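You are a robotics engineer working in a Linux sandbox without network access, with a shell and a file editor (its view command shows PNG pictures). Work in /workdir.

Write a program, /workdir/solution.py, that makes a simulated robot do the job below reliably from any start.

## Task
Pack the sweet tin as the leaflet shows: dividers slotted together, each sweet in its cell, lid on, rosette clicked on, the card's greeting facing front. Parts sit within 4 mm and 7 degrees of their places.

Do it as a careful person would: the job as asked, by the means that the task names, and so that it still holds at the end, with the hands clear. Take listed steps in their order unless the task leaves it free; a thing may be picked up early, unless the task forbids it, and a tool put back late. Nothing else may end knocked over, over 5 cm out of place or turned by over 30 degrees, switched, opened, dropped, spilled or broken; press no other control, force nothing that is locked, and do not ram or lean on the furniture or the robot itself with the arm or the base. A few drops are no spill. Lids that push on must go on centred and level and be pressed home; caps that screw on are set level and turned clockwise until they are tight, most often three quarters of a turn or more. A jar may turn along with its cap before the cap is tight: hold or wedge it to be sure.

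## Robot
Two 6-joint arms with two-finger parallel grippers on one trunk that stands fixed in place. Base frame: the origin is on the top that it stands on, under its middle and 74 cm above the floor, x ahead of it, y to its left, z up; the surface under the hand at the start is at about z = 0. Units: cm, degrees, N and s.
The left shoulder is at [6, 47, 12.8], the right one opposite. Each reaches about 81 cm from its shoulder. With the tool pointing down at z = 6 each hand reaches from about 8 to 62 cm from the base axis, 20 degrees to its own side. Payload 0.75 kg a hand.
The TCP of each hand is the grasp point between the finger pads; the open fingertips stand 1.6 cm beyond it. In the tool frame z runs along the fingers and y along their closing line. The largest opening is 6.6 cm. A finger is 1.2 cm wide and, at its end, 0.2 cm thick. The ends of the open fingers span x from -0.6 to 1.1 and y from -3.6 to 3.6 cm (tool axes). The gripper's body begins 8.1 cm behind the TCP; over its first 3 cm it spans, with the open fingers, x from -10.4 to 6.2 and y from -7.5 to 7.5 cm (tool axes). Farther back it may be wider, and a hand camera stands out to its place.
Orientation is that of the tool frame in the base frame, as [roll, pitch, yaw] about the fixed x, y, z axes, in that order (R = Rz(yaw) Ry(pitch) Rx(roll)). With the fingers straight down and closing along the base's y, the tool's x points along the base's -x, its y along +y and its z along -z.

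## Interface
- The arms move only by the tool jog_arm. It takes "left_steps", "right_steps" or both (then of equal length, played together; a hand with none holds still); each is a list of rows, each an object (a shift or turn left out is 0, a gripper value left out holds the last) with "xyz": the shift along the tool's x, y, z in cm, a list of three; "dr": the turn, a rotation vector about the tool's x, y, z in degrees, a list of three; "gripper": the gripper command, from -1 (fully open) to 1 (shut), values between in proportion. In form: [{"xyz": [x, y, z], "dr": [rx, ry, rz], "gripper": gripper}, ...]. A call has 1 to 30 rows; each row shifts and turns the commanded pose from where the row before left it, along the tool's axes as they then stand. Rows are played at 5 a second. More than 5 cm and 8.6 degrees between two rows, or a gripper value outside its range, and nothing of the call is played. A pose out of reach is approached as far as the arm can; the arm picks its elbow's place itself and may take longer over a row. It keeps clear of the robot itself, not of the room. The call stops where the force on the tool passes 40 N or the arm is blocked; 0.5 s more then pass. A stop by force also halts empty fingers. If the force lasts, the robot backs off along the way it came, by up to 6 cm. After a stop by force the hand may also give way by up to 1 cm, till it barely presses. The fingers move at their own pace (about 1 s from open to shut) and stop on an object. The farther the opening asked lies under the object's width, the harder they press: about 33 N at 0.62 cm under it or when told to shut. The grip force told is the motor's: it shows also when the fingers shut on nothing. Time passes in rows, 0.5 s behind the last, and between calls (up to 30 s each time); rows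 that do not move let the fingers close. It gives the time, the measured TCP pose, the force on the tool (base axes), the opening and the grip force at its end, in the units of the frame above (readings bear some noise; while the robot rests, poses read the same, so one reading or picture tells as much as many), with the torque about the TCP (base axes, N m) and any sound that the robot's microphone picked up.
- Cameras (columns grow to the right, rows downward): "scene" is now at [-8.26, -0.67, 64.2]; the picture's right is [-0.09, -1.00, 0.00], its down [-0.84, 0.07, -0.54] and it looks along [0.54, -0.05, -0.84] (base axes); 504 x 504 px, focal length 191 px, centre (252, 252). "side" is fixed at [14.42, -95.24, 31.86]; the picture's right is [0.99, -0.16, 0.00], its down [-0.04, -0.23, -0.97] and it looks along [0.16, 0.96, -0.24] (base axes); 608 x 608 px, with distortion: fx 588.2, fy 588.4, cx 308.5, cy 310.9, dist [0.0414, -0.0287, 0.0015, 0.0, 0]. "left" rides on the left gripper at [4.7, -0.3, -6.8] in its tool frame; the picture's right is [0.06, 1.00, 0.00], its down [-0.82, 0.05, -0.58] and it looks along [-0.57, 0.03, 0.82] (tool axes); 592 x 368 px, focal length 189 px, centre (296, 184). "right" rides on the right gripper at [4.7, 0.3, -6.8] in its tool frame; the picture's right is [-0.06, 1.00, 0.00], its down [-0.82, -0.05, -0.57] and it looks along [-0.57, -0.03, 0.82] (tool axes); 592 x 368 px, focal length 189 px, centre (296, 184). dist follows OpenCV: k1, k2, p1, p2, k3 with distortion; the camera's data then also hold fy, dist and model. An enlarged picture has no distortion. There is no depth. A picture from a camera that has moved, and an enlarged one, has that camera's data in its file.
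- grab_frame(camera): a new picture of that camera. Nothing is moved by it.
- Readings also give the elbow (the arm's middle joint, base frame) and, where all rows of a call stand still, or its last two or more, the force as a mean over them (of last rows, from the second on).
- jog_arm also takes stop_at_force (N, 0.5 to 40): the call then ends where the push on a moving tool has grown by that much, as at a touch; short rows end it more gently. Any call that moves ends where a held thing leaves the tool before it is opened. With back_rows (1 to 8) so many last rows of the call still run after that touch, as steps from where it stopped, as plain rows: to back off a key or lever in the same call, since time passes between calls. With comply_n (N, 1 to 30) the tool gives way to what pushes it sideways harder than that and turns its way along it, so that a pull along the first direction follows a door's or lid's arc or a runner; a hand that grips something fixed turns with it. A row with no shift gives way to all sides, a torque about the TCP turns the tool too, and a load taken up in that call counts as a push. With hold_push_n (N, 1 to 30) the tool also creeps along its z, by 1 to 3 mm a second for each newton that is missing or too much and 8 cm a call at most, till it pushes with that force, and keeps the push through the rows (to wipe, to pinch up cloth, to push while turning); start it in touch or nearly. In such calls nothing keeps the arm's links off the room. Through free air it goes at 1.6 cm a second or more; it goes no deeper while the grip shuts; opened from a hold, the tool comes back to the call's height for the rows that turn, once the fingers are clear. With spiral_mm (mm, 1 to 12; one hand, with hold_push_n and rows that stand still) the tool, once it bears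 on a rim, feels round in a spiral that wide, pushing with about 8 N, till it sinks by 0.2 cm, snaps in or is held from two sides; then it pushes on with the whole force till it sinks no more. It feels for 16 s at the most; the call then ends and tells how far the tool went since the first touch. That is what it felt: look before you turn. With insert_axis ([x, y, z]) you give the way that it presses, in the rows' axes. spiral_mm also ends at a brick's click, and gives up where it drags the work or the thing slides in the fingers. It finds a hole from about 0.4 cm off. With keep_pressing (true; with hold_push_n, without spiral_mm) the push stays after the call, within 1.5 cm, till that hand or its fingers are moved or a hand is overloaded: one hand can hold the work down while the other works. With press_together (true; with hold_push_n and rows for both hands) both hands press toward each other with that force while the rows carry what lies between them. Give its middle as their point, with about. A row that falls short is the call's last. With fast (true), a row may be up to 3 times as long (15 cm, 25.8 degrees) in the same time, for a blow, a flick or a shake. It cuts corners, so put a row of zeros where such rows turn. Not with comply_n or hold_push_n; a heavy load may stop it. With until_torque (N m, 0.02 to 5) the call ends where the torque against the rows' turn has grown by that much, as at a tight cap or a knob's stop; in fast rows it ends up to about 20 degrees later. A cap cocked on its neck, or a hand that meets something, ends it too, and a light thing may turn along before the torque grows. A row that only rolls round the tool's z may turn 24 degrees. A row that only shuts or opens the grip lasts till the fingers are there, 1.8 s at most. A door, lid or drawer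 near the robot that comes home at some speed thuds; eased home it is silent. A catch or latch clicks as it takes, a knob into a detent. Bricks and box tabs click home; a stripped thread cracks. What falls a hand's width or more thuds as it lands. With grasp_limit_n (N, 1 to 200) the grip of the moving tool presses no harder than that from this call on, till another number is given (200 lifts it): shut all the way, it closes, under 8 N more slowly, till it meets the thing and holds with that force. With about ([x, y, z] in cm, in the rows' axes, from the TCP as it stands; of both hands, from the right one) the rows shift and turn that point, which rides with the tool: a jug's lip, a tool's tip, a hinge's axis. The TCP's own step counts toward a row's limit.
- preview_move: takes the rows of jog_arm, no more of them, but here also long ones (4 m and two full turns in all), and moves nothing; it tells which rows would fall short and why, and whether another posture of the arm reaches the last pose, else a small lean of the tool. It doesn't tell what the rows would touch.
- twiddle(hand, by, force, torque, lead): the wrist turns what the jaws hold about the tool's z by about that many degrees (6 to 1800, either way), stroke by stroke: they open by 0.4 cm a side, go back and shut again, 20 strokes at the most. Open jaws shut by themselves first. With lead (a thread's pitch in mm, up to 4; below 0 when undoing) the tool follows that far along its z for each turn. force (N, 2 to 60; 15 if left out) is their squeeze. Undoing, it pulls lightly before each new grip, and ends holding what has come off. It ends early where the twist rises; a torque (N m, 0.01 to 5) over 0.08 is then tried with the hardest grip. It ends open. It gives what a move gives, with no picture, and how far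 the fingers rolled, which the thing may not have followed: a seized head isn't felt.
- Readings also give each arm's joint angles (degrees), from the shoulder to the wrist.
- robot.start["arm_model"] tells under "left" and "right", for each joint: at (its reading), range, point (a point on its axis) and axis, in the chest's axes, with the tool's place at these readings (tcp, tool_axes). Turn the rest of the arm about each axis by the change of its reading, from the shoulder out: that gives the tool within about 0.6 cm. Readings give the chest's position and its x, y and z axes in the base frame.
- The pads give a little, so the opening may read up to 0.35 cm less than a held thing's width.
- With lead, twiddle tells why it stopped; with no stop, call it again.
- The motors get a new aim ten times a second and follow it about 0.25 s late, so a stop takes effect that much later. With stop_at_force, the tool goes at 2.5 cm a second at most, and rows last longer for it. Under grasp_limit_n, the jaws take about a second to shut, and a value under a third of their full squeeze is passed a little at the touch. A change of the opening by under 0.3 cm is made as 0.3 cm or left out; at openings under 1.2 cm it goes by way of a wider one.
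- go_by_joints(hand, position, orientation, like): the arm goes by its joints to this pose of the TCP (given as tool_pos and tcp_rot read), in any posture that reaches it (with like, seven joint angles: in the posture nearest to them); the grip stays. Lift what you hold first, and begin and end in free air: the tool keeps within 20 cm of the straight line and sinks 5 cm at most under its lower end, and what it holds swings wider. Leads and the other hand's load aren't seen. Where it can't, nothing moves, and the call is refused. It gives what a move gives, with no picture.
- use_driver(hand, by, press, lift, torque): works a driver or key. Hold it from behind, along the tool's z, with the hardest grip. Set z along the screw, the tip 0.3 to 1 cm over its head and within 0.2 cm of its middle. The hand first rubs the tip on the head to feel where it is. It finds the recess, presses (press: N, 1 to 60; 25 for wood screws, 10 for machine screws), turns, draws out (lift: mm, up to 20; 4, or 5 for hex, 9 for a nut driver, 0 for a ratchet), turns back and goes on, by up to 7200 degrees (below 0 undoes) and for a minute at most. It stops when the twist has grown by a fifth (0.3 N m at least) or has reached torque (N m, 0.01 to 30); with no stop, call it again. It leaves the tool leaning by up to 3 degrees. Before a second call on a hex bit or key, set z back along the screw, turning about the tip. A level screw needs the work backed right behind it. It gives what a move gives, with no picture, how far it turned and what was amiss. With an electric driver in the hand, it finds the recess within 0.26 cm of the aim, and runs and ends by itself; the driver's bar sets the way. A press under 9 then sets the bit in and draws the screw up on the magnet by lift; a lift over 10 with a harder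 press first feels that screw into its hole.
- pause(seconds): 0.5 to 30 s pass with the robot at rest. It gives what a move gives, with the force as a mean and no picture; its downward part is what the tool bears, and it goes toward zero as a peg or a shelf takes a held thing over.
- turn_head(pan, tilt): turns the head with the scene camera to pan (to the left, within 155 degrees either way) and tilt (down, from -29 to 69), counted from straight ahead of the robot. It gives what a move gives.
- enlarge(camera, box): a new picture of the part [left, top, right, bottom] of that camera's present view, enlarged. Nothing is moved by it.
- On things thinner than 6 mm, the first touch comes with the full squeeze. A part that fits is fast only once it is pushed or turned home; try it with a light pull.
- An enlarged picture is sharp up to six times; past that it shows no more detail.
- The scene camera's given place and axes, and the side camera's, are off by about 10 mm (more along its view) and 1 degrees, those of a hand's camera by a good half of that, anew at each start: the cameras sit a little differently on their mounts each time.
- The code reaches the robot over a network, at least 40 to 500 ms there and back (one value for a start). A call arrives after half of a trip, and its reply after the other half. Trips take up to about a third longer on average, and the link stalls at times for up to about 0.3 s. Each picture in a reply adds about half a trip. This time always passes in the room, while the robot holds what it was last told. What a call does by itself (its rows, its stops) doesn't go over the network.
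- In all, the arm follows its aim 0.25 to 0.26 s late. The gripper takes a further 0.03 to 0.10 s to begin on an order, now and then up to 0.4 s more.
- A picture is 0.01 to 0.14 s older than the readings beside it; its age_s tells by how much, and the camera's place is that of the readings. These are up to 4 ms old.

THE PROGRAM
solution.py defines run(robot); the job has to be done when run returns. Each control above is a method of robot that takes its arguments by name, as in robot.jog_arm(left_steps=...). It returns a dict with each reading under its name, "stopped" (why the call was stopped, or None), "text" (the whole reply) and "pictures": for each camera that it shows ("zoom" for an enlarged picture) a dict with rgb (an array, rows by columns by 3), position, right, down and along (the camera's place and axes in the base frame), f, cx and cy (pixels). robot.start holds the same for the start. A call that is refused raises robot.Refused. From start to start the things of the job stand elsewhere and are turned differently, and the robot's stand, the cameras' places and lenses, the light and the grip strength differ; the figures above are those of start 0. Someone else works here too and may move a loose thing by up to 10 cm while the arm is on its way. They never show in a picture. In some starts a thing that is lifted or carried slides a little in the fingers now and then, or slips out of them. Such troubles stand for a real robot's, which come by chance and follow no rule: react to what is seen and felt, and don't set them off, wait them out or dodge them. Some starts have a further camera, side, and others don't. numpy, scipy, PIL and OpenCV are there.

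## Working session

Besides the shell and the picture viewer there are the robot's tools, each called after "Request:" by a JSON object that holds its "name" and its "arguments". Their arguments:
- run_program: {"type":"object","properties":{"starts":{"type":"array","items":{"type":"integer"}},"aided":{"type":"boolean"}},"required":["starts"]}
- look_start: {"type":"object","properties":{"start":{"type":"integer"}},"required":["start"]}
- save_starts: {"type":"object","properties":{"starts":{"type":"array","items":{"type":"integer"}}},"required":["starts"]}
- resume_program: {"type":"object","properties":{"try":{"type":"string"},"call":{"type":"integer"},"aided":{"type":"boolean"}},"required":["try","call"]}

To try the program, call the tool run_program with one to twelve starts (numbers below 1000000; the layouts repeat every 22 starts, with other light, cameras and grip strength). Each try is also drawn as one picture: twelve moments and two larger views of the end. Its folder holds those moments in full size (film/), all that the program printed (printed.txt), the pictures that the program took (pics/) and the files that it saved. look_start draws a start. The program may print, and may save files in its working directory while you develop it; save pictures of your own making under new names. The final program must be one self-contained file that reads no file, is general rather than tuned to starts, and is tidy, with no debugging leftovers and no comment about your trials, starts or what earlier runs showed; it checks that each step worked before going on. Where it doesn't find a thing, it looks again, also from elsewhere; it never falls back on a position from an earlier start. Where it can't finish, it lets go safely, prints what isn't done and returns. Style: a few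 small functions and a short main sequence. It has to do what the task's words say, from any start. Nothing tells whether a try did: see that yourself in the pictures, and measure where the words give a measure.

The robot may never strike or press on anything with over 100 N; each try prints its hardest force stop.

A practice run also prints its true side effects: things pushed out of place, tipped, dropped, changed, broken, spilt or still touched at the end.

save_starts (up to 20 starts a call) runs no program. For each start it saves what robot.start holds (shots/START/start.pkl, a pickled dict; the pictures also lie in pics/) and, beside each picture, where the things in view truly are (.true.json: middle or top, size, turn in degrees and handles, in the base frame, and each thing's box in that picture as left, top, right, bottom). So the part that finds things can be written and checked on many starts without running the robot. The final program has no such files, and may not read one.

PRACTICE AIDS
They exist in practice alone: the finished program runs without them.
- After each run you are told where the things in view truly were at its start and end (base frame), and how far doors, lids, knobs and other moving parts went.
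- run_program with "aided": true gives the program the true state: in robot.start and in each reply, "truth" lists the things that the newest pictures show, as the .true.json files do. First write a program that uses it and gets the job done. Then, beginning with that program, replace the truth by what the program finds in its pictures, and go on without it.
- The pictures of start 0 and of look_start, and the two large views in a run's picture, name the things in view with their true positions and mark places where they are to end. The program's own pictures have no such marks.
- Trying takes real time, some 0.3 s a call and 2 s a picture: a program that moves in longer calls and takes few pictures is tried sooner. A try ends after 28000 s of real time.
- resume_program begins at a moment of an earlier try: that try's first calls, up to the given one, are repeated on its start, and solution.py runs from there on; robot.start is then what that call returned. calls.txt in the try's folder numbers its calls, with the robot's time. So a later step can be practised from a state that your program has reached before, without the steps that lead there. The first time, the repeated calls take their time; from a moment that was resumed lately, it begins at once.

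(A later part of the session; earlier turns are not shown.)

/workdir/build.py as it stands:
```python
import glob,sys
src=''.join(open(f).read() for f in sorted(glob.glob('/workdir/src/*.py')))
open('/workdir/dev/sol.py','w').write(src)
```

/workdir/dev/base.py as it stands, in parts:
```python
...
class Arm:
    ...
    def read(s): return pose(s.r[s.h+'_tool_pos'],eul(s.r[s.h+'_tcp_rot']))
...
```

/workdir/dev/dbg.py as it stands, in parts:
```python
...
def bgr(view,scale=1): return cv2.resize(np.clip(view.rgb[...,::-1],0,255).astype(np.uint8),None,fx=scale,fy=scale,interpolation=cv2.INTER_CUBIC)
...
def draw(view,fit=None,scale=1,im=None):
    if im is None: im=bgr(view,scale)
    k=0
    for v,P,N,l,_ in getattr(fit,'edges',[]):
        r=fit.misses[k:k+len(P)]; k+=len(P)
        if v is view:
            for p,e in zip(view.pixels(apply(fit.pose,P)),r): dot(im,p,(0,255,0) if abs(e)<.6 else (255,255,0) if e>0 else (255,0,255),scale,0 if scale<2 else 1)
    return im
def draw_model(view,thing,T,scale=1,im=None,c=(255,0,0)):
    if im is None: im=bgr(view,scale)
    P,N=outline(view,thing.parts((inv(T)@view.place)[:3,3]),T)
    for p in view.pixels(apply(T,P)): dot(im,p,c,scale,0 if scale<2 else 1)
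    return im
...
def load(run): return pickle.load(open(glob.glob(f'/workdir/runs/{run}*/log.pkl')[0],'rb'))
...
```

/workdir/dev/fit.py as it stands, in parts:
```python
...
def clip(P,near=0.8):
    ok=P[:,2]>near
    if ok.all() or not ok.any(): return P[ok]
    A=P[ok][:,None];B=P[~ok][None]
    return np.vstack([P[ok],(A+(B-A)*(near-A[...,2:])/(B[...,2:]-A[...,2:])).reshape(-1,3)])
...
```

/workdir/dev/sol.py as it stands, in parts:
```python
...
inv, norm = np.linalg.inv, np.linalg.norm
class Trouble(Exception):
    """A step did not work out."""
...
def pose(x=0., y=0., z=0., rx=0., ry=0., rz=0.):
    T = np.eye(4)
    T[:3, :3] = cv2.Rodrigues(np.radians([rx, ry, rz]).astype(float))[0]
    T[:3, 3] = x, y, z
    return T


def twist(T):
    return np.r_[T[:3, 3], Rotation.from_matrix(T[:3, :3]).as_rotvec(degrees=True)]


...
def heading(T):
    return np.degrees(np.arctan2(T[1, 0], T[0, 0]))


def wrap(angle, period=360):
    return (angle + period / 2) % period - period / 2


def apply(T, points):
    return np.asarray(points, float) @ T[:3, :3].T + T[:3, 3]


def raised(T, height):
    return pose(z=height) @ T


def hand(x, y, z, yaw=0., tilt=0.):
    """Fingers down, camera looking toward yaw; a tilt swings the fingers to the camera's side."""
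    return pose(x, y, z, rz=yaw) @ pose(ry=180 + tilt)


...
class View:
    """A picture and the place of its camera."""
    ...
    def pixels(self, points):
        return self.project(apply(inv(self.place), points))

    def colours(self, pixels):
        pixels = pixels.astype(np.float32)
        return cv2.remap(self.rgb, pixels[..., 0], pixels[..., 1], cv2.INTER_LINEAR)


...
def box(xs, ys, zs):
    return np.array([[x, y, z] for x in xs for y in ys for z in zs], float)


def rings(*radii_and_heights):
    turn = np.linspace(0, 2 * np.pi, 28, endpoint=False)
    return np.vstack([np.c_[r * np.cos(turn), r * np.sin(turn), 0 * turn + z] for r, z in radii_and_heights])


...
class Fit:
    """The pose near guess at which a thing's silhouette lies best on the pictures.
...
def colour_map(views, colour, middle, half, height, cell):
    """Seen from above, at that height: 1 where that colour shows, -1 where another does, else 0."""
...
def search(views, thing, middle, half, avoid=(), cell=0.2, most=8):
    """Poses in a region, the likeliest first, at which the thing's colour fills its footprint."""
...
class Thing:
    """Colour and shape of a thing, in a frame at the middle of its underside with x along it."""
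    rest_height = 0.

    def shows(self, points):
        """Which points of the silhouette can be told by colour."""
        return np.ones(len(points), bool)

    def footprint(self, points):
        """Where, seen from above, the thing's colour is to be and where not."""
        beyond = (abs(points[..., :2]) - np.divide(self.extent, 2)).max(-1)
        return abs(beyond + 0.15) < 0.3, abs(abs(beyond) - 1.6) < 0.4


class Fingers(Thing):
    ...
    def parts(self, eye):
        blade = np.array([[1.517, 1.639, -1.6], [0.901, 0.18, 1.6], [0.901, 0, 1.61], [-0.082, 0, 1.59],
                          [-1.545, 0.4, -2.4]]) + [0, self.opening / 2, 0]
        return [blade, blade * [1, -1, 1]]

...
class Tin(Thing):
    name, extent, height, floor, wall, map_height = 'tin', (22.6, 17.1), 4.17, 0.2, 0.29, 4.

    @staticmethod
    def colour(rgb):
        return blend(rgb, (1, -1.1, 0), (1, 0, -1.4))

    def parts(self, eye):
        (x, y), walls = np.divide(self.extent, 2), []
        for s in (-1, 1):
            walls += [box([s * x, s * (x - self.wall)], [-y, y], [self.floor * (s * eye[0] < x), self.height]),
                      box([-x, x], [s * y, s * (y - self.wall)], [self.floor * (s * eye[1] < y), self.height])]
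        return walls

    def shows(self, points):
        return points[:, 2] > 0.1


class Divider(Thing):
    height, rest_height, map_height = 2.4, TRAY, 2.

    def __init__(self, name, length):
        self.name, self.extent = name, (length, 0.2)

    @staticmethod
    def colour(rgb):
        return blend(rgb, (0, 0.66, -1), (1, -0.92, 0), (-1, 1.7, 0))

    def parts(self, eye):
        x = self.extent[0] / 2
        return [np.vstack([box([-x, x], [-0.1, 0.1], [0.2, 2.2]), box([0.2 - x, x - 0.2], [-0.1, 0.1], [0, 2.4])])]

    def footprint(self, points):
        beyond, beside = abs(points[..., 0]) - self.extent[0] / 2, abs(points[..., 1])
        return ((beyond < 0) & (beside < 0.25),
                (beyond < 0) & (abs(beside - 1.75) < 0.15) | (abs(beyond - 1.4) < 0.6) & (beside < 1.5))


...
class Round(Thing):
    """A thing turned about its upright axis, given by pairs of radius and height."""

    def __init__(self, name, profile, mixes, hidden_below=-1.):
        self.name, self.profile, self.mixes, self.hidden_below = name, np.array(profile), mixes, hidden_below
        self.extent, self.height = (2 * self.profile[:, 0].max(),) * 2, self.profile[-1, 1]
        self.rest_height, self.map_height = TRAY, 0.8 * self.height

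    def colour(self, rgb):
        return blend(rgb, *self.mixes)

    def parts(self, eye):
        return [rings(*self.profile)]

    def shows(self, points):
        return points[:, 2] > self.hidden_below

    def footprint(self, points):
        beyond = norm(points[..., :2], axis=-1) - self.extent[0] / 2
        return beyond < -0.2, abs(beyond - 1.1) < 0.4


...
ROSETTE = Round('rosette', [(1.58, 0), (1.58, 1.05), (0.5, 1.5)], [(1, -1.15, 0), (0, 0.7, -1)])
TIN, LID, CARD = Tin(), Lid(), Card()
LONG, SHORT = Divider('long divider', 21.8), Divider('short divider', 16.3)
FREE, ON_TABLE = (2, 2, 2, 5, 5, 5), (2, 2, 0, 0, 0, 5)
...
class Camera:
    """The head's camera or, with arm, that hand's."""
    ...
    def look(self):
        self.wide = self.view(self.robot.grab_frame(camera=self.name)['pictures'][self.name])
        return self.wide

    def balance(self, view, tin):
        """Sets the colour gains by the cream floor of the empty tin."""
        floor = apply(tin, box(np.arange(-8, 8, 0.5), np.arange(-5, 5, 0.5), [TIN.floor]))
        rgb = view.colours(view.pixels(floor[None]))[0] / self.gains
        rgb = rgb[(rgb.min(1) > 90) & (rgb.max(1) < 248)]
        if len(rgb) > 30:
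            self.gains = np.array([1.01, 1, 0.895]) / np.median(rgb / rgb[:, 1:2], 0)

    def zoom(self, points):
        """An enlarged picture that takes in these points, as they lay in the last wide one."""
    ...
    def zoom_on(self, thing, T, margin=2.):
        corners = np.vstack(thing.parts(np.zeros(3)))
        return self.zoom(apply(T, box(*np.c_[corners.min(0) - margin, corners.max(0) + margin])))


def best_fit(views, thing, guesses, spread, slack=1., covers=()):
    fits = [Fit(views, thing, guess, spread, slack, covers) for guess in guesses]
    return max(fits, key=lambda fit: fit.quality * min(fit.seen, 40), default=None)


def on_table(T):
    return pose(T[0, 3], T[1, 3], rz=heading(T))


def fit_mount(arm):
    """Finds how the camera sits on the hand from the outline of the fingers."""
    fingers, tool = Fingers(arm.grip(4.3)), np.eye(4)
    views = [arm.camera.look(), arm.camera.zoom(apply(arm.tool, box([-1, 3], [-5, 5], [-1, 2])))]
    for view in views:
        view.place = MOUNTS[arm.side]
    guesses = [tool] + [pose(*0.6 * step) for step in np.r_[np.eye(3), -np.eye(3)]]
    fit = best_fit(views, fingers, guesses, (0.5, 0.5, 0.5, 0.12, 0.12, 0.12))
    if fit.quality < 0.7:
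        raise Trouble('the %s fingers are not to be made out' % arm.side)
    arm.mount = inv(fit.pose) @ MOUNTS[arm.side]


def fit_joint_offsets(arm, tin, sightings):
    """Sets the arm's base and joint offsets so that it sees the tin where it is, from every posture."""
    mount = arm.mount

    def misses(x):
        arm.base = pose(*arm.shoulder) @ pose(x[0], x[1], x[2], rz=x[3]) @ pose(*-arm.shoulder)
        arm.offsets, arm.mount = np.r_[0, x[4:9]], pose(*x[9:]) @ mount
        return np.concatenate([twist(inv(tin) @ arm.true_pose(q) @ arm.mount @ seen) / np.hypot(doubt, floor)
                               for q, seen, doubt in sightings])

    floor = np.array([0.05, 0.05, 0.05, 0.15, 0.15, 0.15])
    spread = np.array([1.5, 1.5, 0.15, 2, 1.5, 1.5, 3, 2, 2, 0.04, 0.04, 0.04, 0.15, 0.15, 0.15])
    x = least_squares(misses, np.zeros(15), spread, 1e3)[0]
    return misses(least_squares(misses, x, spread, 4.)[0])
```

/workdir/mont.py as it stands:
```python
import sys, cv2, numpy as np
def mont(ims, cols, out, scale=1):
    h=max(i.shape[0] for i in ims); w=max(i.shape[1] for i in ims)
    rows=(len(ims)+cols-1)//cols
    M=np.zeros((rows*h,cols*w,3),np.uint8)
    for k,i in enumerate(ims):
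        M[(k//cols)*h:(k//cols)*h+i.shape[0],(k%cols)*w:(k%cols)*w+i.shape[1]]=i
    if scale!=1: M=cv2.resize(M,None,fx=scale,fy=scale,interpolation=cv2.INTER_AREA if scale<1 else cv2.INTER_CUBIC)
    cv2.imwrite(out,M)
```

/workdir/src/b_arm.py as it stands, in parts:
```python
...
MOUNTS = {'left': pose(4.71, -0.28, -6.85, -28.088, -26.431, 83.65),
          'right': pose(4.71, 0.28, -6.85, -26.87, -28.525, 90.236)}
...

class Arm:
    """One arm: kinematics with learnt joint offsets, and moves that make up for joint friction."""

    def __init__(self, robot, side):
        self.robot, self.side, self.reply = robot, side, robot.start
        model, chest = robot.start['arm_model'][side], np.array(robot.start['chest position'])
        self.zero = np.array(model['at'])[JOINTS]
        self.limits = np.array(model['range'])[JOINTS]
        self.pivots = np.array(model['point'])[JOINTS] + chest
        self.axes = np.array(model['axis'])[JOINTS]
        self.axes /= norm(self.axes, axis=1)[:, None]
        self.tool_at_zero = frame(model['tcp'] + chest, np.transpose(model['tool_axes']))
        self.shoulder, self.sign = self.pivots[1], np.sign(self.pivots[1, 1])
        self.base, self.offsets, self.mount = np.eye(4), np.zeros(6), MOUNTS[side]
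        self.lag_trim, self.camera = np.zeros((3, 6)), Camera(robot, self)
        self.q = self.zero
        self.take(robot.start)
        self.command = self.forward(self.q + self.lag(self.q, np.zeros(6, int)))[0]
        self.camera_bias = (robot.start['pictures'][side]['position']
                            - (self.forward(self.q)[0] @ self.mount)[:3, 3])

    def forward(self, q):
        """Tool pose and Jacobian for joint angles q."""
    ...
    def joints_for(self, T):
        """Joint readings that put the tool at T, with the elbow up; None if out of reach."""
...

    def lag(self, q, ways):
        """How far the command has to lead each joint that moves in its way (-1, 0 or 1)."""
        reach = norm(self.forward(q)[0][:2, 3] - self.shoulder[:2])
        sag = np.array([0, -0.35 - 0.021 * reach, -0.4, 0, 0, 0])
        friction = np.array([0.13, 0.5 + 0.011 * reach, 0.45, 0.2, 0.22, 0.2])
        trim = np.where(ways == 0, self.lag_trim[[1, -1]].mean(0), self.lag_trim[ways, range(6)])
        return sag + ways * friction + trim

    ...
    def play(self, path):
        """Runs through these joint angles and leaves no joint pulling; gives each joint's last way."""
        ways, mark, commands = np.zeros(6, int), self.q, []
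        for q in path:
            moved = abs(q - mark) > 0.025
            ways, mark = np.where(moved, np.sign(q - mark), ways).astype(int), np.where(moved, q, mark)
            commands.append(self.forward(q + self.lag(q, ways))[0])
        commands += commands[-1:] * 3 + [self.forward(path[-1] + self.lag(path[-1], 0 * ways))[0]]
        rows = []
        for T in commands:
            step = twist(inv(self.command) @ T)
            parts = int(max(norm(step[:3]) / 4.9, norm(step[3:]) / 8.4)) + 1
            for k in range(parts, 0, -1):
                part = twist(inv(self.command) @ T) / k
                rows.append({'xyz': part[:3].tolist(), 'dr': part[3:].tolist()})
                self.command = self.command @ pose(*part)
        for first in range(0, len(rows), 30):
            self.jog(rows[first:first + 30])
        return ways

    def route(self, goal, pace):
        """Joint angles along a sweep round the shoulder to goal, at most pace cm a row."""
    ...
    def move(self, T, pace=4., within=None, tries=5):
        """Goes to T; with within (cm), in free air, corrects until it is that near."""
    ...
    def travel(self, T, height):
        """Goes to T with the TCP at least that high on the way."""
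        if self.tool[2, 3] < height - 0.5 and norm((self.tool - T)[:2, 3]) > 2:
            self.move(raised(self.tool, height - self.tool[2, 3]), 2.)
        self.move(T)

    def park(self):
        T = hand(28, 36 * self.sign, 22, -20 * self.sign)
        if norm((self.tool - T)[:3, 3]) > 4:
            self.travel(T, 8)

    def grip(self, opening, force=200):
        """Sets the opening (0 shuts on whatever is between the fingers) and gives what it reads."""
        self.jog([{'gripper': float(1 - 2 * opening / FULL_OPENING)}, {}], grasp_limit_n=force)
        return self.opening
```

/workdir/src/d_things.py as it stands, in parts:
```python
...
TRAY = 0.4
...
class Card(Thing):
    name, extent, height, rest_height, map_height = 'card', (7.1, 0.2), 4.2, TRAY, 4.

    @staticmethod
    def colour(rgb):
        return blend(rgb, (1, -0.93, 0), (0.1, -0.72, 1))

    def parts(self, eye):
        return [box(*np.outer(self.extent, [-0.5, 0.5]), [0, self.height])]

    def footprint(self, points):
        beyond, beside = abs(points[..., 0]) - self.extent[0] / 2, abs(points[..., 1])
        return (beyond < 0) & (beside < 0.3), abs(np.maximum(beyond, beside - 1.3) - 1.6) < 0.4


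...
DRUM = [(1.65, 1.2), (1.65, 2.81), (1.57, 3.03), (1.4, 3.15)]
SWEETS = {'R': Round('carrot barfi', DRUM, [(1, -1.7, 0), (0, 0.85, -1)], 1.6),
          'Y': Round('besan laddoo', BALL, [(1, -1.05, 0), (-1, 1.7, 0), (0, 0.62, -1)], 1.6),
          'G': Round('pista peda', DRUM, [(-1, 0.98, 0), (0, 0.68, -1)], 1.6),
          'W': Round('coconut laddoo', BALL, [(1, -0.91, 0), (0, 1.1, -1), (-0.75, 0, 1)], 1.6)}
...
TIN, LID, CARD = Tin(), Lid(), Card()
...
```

View /workdir/v/a.png

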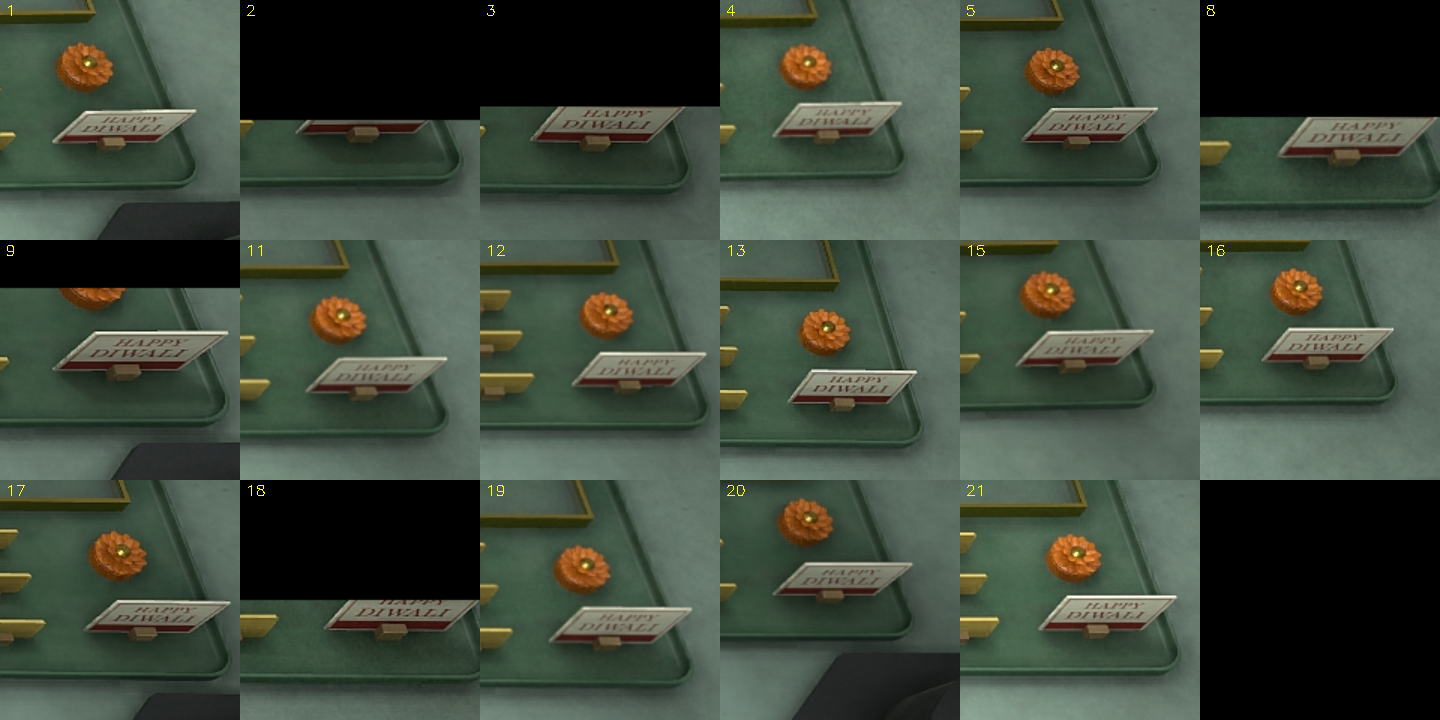

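```bash
cd /workdir && python - <<'E'
p='src/d_things.py'; s=open(p).read()
s=s.replace("'card', (7.1, 0.2), 4.2, TRAY, 4.","'card', (7.1, 0.2), 4.2, TRAY, 2.6")
s=s.replace("return (beyond < 0) & (beside < 0.3), abs(np.maximum(beyond, beside - 1.3) - 1.6) < 0.4","return (beyond < 0) & (beside < 0.5), abs(np.maximum(beyond, beside) - 2.2) < 0.4")
s=s.replace("[(1, -1.7, 0), (0, 0.85, -1)]","[(1, -1.95, 0), (0, 0.85, -1)]")
open(p,'w').write(s)
E
python build.py; cat > t21.py <<'E'
import sys,time; sys.path.insert(0,'dev')
from dbg import *
MID,HALF=(29,2),(27,52)
D=pickle.load(open('mos.pkl','rb'))
for n,(V,tin) in D.items():
    V=V[1:]; av=[(tin,np.add(TIN.extent,1))]; o=str(n)
    for th in (SWEETS['R'],SWEETS['W'],CARD):
        g=search(V,th,MID,HALF,av,most=12)
        F=[Fit(V,th,x,(1,1,.2,0,0,8),.8) for x in g]
        o+=f' |{th.name[:4]} '+' '.join(f'{x.quality*100:.0f}'+(f'({x.pose[0,3]:.0f},{x.pose[1,3]:.0f})' if x.quality>.55 and th is not SWEETS['R'] else '') for x in F)
    print(o,flush=True)
E
python t21.py
```

```text
1 |carr 100 96 100 0 0 0 100 |coco 97(35,16) 95(28,16) 97(21,15) 43 27 30 29 38 0 23 33 38 |card 89(21,-43) 51 46 34 33 32 6 35 41 36 10 17
2 |carr 100 100 96 96 20 0 |coco 96(34,15) 27 100(27,14) 33 41 67(26,-42) 32 37 22 42 26 35 |card 85(27,-44) 50 40 35 73(35,2) 46 0 38 7 15 6 9
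3 |carr 96 93 100 26 0 |coco 100(34,20) 95(27,20) 100(43,18) 28 44 0 0 0 37 33 0 26 |card 70(26,-38) 0 0 34 43 0 0 0 0 22 0 13
4 |carr 100 100 100 0 0 0 0 34 |coco 97(33,21) 96(26,21) 89(42,21) 42 28 27 24 32 28 37 0 27 |card 88(26,-37) 48 46 40 38 12 43 16 5 30 0 21
5 |carr 100 100 100 0 0 27 0 |coco 100(40,15) 98(33,15) 100(26,15) 33 24 32 30 0 23 33 33 56(25,-42) |card 36 86(26,-43) 35 36 43 45 40 43 41 37 51 13
8 |carr 100 100 100 26 |coco 86(33,19) 94(26,19) 100(40,19) 26 0 0 0 30 0 26 32 33 |card 86(25,-39) 45 45 40 53 20 31 20 8 12 56(25,-39) 0
9 |carr 100 96 95 23 0 0 |coco 91(36,14) 100(29,14) 100(23,14) 35 30 37 33 34 52 33 53 0 |card 85(22,-44) 39 25 33 59(51,-26) 21 0 45 0 43 0 42
11 |carr 100 100 100 0 0 0 34 |coco 91(32,15) 92(39,15) 89(25,15) 22 36 23 0 52 32 27 26 25 |card 89(25,-43) 38 52 37 39 34 17 6 41 14 7 47
12 |carr 98 100 100 0 0 38 0 33 0 |coco 97(33,18) 88(26,18) 25 41 31 48 0 24 18 24 23 38 |card 89(25,-40) 41 41 53 16 33 5 48 6 6 4 22
13 |carr 100 98 100 0 35 0 0 31 |coco 100(32,25) 98(25,25) 98(39,25) 36 36 0 0 41 46 27 32 21 |card 91(24,-33) 43 63(32,-1) 43 51 49 9 23 6 36 3 11
15 |carr 100 100 100 0 0 16 21 0 |coco 92(27,15) 97(34,15) 94(41,15) 0 24 24 29 55 0 27 23 39 |card 90(27,-43) 38 35 0 42 39 39 35 51 5 10 32
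16 |carr 98 100 98 0 0 0 26 33 0 |coco 96(35,20) 96(28,20) 97(44,17) 34 52 36 0 33 40 23 38 0 |card 91(27,-38) 39 42 47 43 44 12 0 30 20 5 11
17 |carr 100 100 100 0 0 0 0 0 0 0 |coco 98(36,13) 96(29,13) 98(22,14) 30 38 32 38 51 14 23 23 23 |card 86(20,-45) 44 31 36 50 44 17 31 7 25 5 3
18 |carr 100 100 100 17 |coco 100(49,17) 100(49,24) 100(50,30) 39 0 26 32 0 26 21 57(25,-39) 100(50,30) |card 86(26,-40) 38 50 49 0 17 36 0 0 33 20 39
19 |carr 100 100 98 0 0 0 0 33 |coco 94(39,15) 93(32,15) 88(25,15) 29 51 22 23 0 36 0 45 27 |card 90(24,-43) 46 41 38 38 39 32 13 4 8 21 35
20 |carr 100 100 100 0 0 0 0 29 |coco 98(38,15) 93(31,15) 92(24,15) 24 27 32 27 0 50 32 22 27 |card 88(23,-43) 35 28 32 42 47 62(29,4) 43 36 14 32 56(27,-11)
21 |carr 98 100 100 0 0 0 0 30 |coco 96(26,19) 95(33,19) 98(40,19) 29 26 34 36 46 20 24 37 27 |card 91(25,-39) 10 0 35 35 38 45 35 15 5 35 43
```

```bash
cd /workdir && python - <<'E'
import sys,time; sys.path.insert(0,'dev')
from dbg import *
D=pickle.load(open('mos.pkl','rb'))
V=D[12][0]
mont([bgr(V[0]),bgr(V[6]),bgr(V[3]),bgr(D[2][0][0]),bgr(D[2][0][1]),bgr(D[3][0][2])],3,'v/a.png')
E
```

```text
(no output)
```

View /workdir/v/a.png

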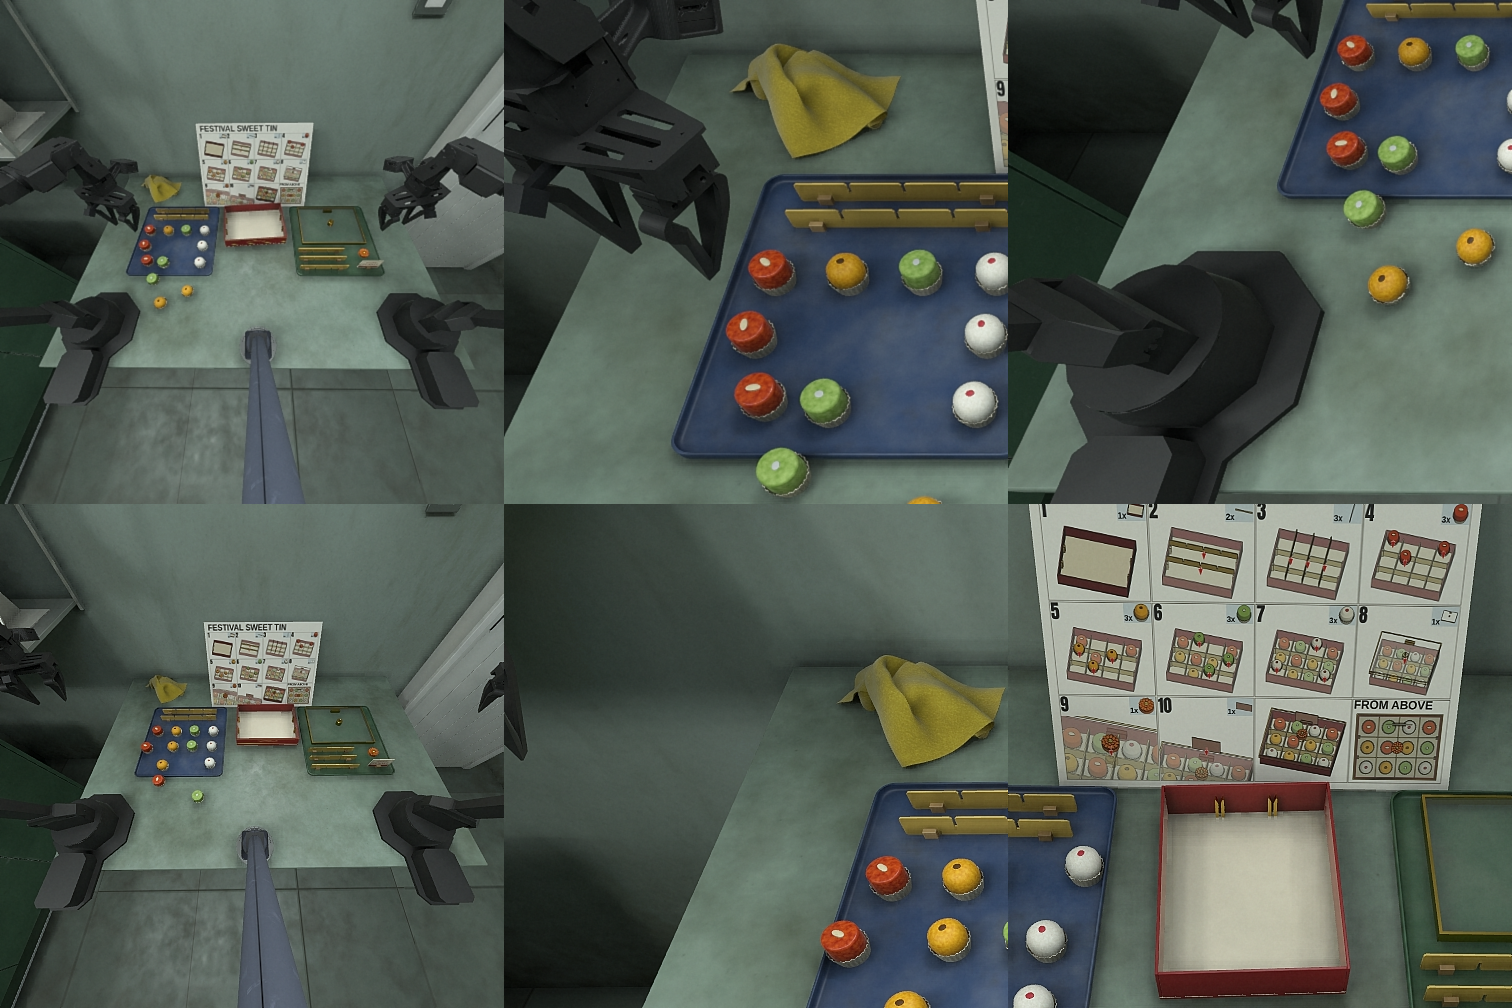

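```bash
cd /workdir && python - <<'E'
import sys,time; sys.path.insert(0,'dev')
from dbg import *
D=pickle.load(open('mos.pkl','rb'))
ims=[]
for n in (12,2,1):
    V=D[n][0][1:]
    pts,m=colour_map(V,SWEETS['W'].colour,(38,10),(22,22),2.6,.1)
    ims.append(cv2.cvtColor(((m+1)*127).astype(np.uint8),cv2.COLOR_GRAY2BGR))
    for g in search(V,SWEETS['W'],(29,2),(27,52),[(D[n][1],np.add(TIN.extent,1))],most=5):
        v=min(V,key=lambda v:norm(v.pixels(g[:3,3])-252)); c=np.median(v.colours(v.pixels(apply(g,rings((1,2.6))))[None])[0],0)
        print(n,g[:2,3],c,c/c[1])
mont(ims,3,'v/a.png')
E
```

```text
12 [32.88 17.88] [198.29 202.42 191.61] [0.98 1.   0.95]
12 [26.28 17.48] [191.25 195.78 183.57] [0.98 1.   0.94]
12 [39.68 17.68] [192.24 196.19 184.95] [0.98 1.   0.94]
12 [53.48 17.88] [133.38 134.41 122.19] [0.99 1.   0.91]
12 [ 25.68 -42.12] [126.63 127.94 110.43] [0.99 1.   0.86]
2 [33.08 14.28] [194.6  199.6  188.46] [0.97 1.   0.94]
2 [39.88 14.28] [198.35 202.72 191.15] [0.98 1.   0.94]
2 [26.28 14.08] [0. 0. 0.] [nan nan nan]
2 [53.68 14.28] [139.61 139.55 121.58] [1.   1.   0.87]
2 [ 27.08 -45.72] [0. 0. 0.] [nan nan nan]
1 [34.28 15.48] [219.08 222.92 210.71] [0.98 1.   0.95]
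1 [27.28 15.48] [200.88 199.37 187.31] [1.01 1.   0.94]
1 [20.48 15.08] [196.12 200.96 188.86] [0.98 1.   0.94]
1 [48.28 15.68] [154.2  154.92 139.06] [1.  1.  0.9]
1 [48.48 -6.32] [187.39 191.31 181.56] [0.98 1.   0.95]<stdin>:11: RuntimeWarning: invalid value encountered in divide
```

View /workdir/v/a.png

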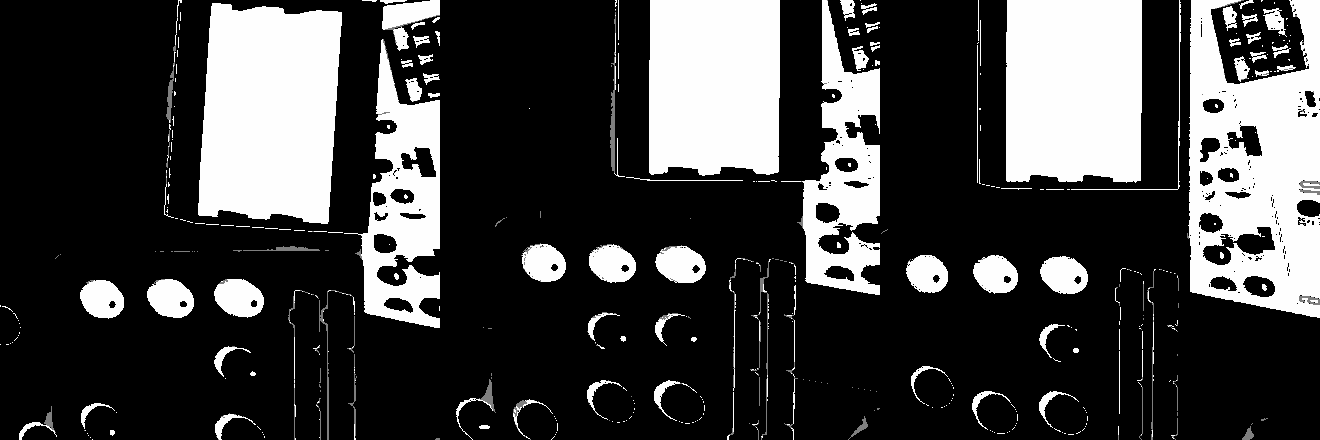

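```bash
cd /workdir && cat > src/f_bench.py <<'E'


# ---------------------------------------------------------------- the bench

TABLE = (29, 2), (27, 52)


def bodies(things):
    return [apply(T, part) for thing, T in things for part in thing.parts(np.zeros(3))]


def apart(thing, A, B):
    """How far any corner of the thing moves between two poses."""
    corners = box(*np.outer(thing.extent, [-0.5, 0.5]), [0, thing.height])
    return norm(apply(A, corners) - apply(B, corners), axis=1).max()


class Bench:
    """The robot, its last survey of the table, and the tin with what has gone into it."""

    def __init__(self, robot):
        self.robot, self.scene = robot, Camera(robot)
        self.arms = Arm(robot, 'left'), Arm(robot, 'right')
        self.views, self.tin, self.packed, self.loose = [], None, [], {}

    def contents(self, tin=None):
        return [(thing, (self.tin if tin is None else tin) @ place) for thing, place in self.packed]

    def survey(self):
        """Pictures the table from the head in enlarged tiles, with the arms out of the way."""
        for arm in self.arms:
            arm.park()
        self.scene.look()
        self.views = [self.scene.zoom(box([x, x + 29], [y, y + 38], [0, 4])) for x in (2, 29) for y in (-53, -17, 19)]
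        self.loose = {}

    def find(self, thing):
        """Where such things stand outside the tin, going by the last survey."""
        if thing not in self.loose:
            guesses = search(self.views, thing, *TABLE, [(self.tin, np.add(TIN.extent, 1))], most=10)
            fits = [best_fit(self.views, thing, [guess @ pose(rz=turn) for turn in thing.facings],
                             (1, 1, 0.2, 0, 0, 8 * thing.oblong), 1.2) for guess in guesses]
            self.loose[thing] = [fit.pose for fit in fits if fit.quality > 0.75]
        return self.loose[thing]

    def locate_tin(self):
        """Finds the tin with the head's camera, and levels that camera by it."""
        for arm in self.arms:
            arm.park()
        wide = self.scene.look()
        for guess in search([wide], TIN, *TABLE, cell=0.3, most=3):
            if not self.packed:
                self.scene.balance(wide, guess)
            fit = Fit([self.scene.zoom_on(TIN, guess, 3)], TIN, guess, FREE, 1.5, bodies(self.contents(guess)))
            if fit.quality > 0.7:
                self.scene.levelling = on_table(fit.pose) @ inv(fit.pose) @ self.scene.levelling
                turned = self.tin is not None and abs(wrap(heading(fit.pose) - heading(self.tin))) > 90
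                self.tin = on_table(fit.pose) @ pose(rz=180 * turned)
                return
        raise Trouble('the tin is not to be seen')

    def sight_tin(self, views, held=()):
        """The tin's pose as a hand's camera has it."""
        fit = Fit(views, TIN, self.tin, (0.3, 0.3, 0.1, 0.3, 0.3, 0.7), 1., bodies([*self.contents(), *held]))
        if fit.quality < 0.6:
            raise Trouble('the tin is not where it was')
        self.tin = on_table(fit.pose)
        return fit.pose


def calibrate(bench, arm, stations):
    """Learns the arm's joint offsets by looking at the tin from stations about it; gives the views."""
    (x, y), s, sightings, views = bench.tin[:2, 3], arm.sign, [], []
    for dx, dy, z, yaw, tilt in stations:
        T = hand(x + dx, y + dy * s, z, yaw * s, tilt)
        if arm.reaches(T):
            arm.travel(T, 9)
            views.append(arm.camera.look())
            fit = Fit(views[-1:], TIN, bench.tin, FREE, 1.5 if sightings else 3., bodies(bench.contents()))
            if fit.quality > 0.6:
                arm.camera.balance(views[-1], fit.pose)
                sightings.append((arm.q, inv(views[-1].place) @ fit.pose, fit.doubt))
                misses = fit_joint_offsets(arm, bench.tin, sightings)
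    if len(sightings) < 0.6 * len(views) or not views or np.std(misses) > 2.5:
        raise Trouble('the %s hand does not see the tin where it should be' % arm.side)
    print('calibrated', arm.side, len(sightings), np.std(misses).round(2), arm.offsets.round(2), twist(arm.base).round(2))
    return views


def berth(bench):
    """A free place for the tin, square to the robot, where both hands reach all over it."""
    points, _ = colour_map([], None, (21, 0), (14, 26), 0, 0.2)
    rgb = np.max([view.colours(view.pixels(points)) for view in bench.views], 0)
    tint = cv2.blur(rgb / (rgb[..., 1:2] + 1), (3, 3))
    own = (abs(apply(inv(bench.tin), points)[..., :2]) < np.divide(TIN.extent, 2) + 0.2).all(-1)
    own |= (abs(apply(inv(bench.tin), points - [2.5, 0, 0])[..., :2]) < np.divide(TIN.extent, 2) + 0.2).all(-1)
    taken = (abs(tint - np.median(tint[~own], 0)).max(-1) > 0.08) & ~own
    taken = points[cv2.morphologyEx(taken.astype(np.uint8), cv2.MORPH_OPEN, np.ones((5, 5))) > 0]
    places = [pose(20, y, rz=90 * round(heading(bench.tin) / 90)) for y in np.arange(-8, 10, 0.2)]
    room = [(abs(apply(inv(T), taken)[:, :2]) - np.divide(TIN.extent, 2)).max(1).min(initial=1.) for T in places]
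    return places[np.argmax([gap - 0.05 * abs(T[1, 3] - 2) for gap, T in zip(room, places)])]


def drag_tin(bench, goal):
    """Takes the tin by the middle of a wall and slides it to goal."""
    arm = min(bench.arms, key=lambda arm: norm(arm.shoulder - bench.tin[:3, 3]))
    if not arm.calibrated:
        calibrate(bench, arm, [(-12, 8, 14, -50, 0), (-8, 8, 13, -90, 0), (-10, 14, 12, -60, 0)])
    walls = [pose(rz=90 * k) @ pose(x=(TIN.extent[k % 2] - TIN.wall) / 2) for k in range(4)]
    grasps = [wall @ hand(0, 0, TIN.height + 0.4, yaw) for wall in walls for yaw in (-90, 90)]
    grasp = min(grasps, key=lambda G: arm.effort(bench.tin @ G) + arm.effort(goal @ G) + 0.1 * (bench.tin @ G)[0, 3])
    take(bench, arm, TIN, bench.tin, grasp)
    start = on_table(arm.tool @ inv(grasp))
    for share in (0.3, 0.65, 1):
        arm.move(start @ pose(*share * twist(inv(start) @ goal)) @ grasp, 1.5, 0.3 if share == 1 else None)
    bench.tin = on_table(arm.tool @ inv(grasp))
    let_go(arm, TIN.opening)
E
cat > src/g_job.py <<'E'


# ---------------------------------------------------------------- taking and putting

def sight(arm, thing, T, covers=(), slack=1.5):
    """The pose of a thing that stands about at T, as the hand's camera has it."""
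    view = arm.camera.look()
    spread = (1, 1, 0.3, 0.3 * thing.oblong, 0.3 * thing.oblong, 4 * thing.oblong)
    fit = Fit([view], thing, T, spread, slack, covers)
    if fit.quality < 0.6 or fit.seen < 20:
        raise Trouble('the %s is not where it was' % thing.name)
    return fit.pose


def take(bench, arm, thing, T, grasp):
    """Steers the hand down to the thing by sight and grips it; gives its pose in the hand."""
    arm.grip(thing.opening)
    clear = thing.height - apply(grasp, [0, 0, 1.6])[2] + 0.7
    arm.travel(raised(T @ grasp, clear + 2.5), 9)
    for height in (clear, 0):
        for _ in range(4):
            before, T = T, sight(arm, thing, T)
            if height or apart(thing, before, T) < 0.4:
                break
            arm.move(raised(T @ grasp, clear), 2., 0.15)
        arm.move(raised(T @ grasp, height), 2. if height else 0.7, 0.15)
    T = sight(arm, thing, T, slack=0.6)
    width = arm.grip(0, thing.squeeze)
    print('took', thing.name, width, twist(inv(T @ grasp) @ arm.tool).round(2))
    if not thing.width - 0.4 < width < thing.width + 0.3:
        raise Trouble('the fingers did not close on the %s' % thing.name)
    return inv(arm.tool) @ T


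def let_go(arm, opening, rise=4.):
    arm.grip(opening)
    arm.move(raised(arm.tool, rise), 1.)
E
python - <<'E'
p='/workdir/src/b_arm.py'; s=open(p).read()
s=s.replace("""    def lag(self,""","""    def effort(self, T):
        \"\"\"How awkward the pose T is for this arm: about 0 at ease, 100 and more out of reach.\"\"\"
        stretch = norm(apply(inv(self.base) @ T, [0, 0, -20]) - self.shoulder)
        out = T[:2, 3] - self.shoulder[:2]
        turn = abs(wrap(heading(T @ pose(rz=90)) - 90 - np.degrees(np.arctan2(out[1], out[0]))))
        return (100 * (stretch > 59.5 or turn > 165) + 0.5 * max(0, stretch - 56) + turn / 360
                + turn / 30 * (norm(out) < 19))

    def reaches(self, *poses):
        \"\"\"Whether the hand can pass through these poses without meeting the robot itself.\"\"\"
        goals = [self.joints_for(T) for T in poses]
        if any(q is None for q in goals):
            return False
        path = self.route(goals[0], 12) + goals[1:]
        commands = [self.command] + [self.forward(q + self.lag(q, np.zeros(6, int)))[0] for q in path]
        rows = [row(twist(inv(A) @ B)) for A, B in zip(commands, commands[1:])]
        return 'fall short' not in self.robot.preview_move(**{self.side + '_steps': rows})['text']

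    def lag(self,""")
s=s.replace("rows.append({'xyz': part[:3].tolist(), 'dr': part[3:].tolist()})","rows.append(row(part))")
s=s.replace("""class Arm:
""","""def row(step):
    return {'xyz': step[:3].tolist(), 'dr': step[3:].tolist()}


class Arm:
""")
s=s.replace("""        self.q = self.zero
""","""        self.q, self.calibrated = self.zero, False
""")
open(p,'w').write(s)
p='/workdir/src/e_cameras.py'; s=open(p).read()
s=s.replace("""    arm.mount = inv(fit.pose) @ MOUNTS[arm.side]
""","""    arm.mount = arm.mount_by_fingers = inv(fit.pose) @ MOUNTS[arm.side]
""")
s=s.replace("""    mount = arm.mount

""","\n").replace("pose(*x[9:]) @ mount","pose(*x[9:]) @ arm.mount_by_fingers")
open(p,'w').write(s)
p='/workdir/src/d_things.py'; s=open(p).read()
s=s.replace("""    rest_height = 0.

""","""    rest_height, oblong, facings, squeeze = 0., True, (0,), 200

""",1)
s=s.replace("""4.17, 0.2, 0.29, 4.
""","""4.17, 0.2, 0.29, 4.
    width, opening = wall, 2.
""")
s=s.replace("""    height, rest_height, map_height = 2.4, TRAY, 2.
""","""    height, rest_height, map_height = 2.4, TRAY, 2.
    width, opening = 0.2, 1.8
""")
s=s.replace("""    \"\"\"A thing turned about its upright axis, given by pairs of radius and height.\"\"\"
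""","""    \"\"\"A thing turned about its upright axis, given by pairs of radius and height.\"\"\"
    oblong = False
""")
open(p,'w').write(s)
E
cat >> dev/dbg.py <<'E'
import sol, os
TR={'n':0,'on':True}
def trace():
    init=sol.Fit.__init__
    def new(self,views,thing,guess,spread,slack=1.,covers=()):
        init(self,views,thing,guess,spread,slack,covers)
        if len(views)<=3 and TR['on'] and not isinstance(thing,Fingers):
            TR['n']+=1; os.makedirs('fits',exist_ok=True)
            print(f"  #{TR['n']} {thing.name} q{self.quality:.2f} n{self.seen} d",twist(inv(guess)@self.pose),'+-',self.doubt)
            pickle.dump(([ (v.rgb.round().clip(0,255).astype(np.uint8),v.f,v.centre,v.place) for v in views],thing.name,guess,spread,slack,list(covers),self.pose),open(f"fits/{TR['n']}.pkl",'wb'))
    sol.Fit.__init__=new
def things(): return {t.name:t for t in (TIN,LID,CARD,LONG,SHORT,ROSETTE,*SWEETS.values())}
def refit(run,k):
    V,name,guess,spread,slack,covers,P=pickle.load(open(glob.glob(f'/workdir/runs/{run}*/fits/{k}.pkl')[0],'rb'))
    V=[View({'rgb':a,'f':f,'cx':c[0]+.5,'cy':c[1]+.5},p) for a,f,c,p in V]
    return V,things()[name],guess,spread,slack,covers
def show(run,ks,cols=3,scale=1,out='/workdir/v/a.png'):
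    ims=[]
    for k in ks:
        a=refit(run,k); f=Fit(*a)
        for v in a[0]:
            im=draw_model(v,a[1],f.pose,scale); im=draw(v,f,scale,im); cv2.putText(im,f'{k} q{f.quality:.2f}',(5,15),0,.5,(0,255,255)); ims.append(im)
    mont(ims,cols,out)
def save_state(robot,bench,tag,**extra):
    objs=[bench,bench.scene,*bench.arms,*[a.camera for a in bench.arms]]
    for o in objs: o.robot=None
    pickle.dump((bench,extra,TR['n']),open(f'state_{tag}.pkl','wb'))
    for o in objs: o.robot=robot
    print('STATE',tag,'call',len(robot.log)-1)
def load_state(robot,run,tag):
    bench,extra,n=pickle.load(open(glob.glob(f'/workdir/runs/{run}*/state_{tag}.pkl')[0],'rb'))
    for o in [bench,bench.scene,*bench.arms,*[a.camera for a in bench.arms]]: o.robot=robot
    T=things(); bench.packed=[(T[t.name],p) for t,p in bench.packed]; bench.loose={T[t.name]:v for t,v in bench.loose.items()}
    return bench
E
cat > dev/exp.py <<'E'
from dbg import *
NEAR=[(0,6,12,-90,0),(2,12,15,-100,-10),(-4,5,11,0,0),(0,-2,12,60,20),(6,6,11,-170+10,10),(0,18,13,-80,0)]
def main(robot):
    trace()
    b=Bench(robot)
    robot.turn_head(pan=0,tilt=58)
    b.locate_tin(); b.survey()
    for a in b.arms: fit_mount(a)
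    goal=berth(b); print('tin',twist(b.tin),'goal',twist(goal))
    drag_tin(b,goal)
    b.locate_tin(); print('tin',twist(b.tin))
    VV=[]
    for a in b.arms:
        VV+=calibrate(b,a,NEAR); a.park()
    b.survey()
    save_state(robot,b,'ready',views=VV)
E
python build.py
```

```text
(no output)
```

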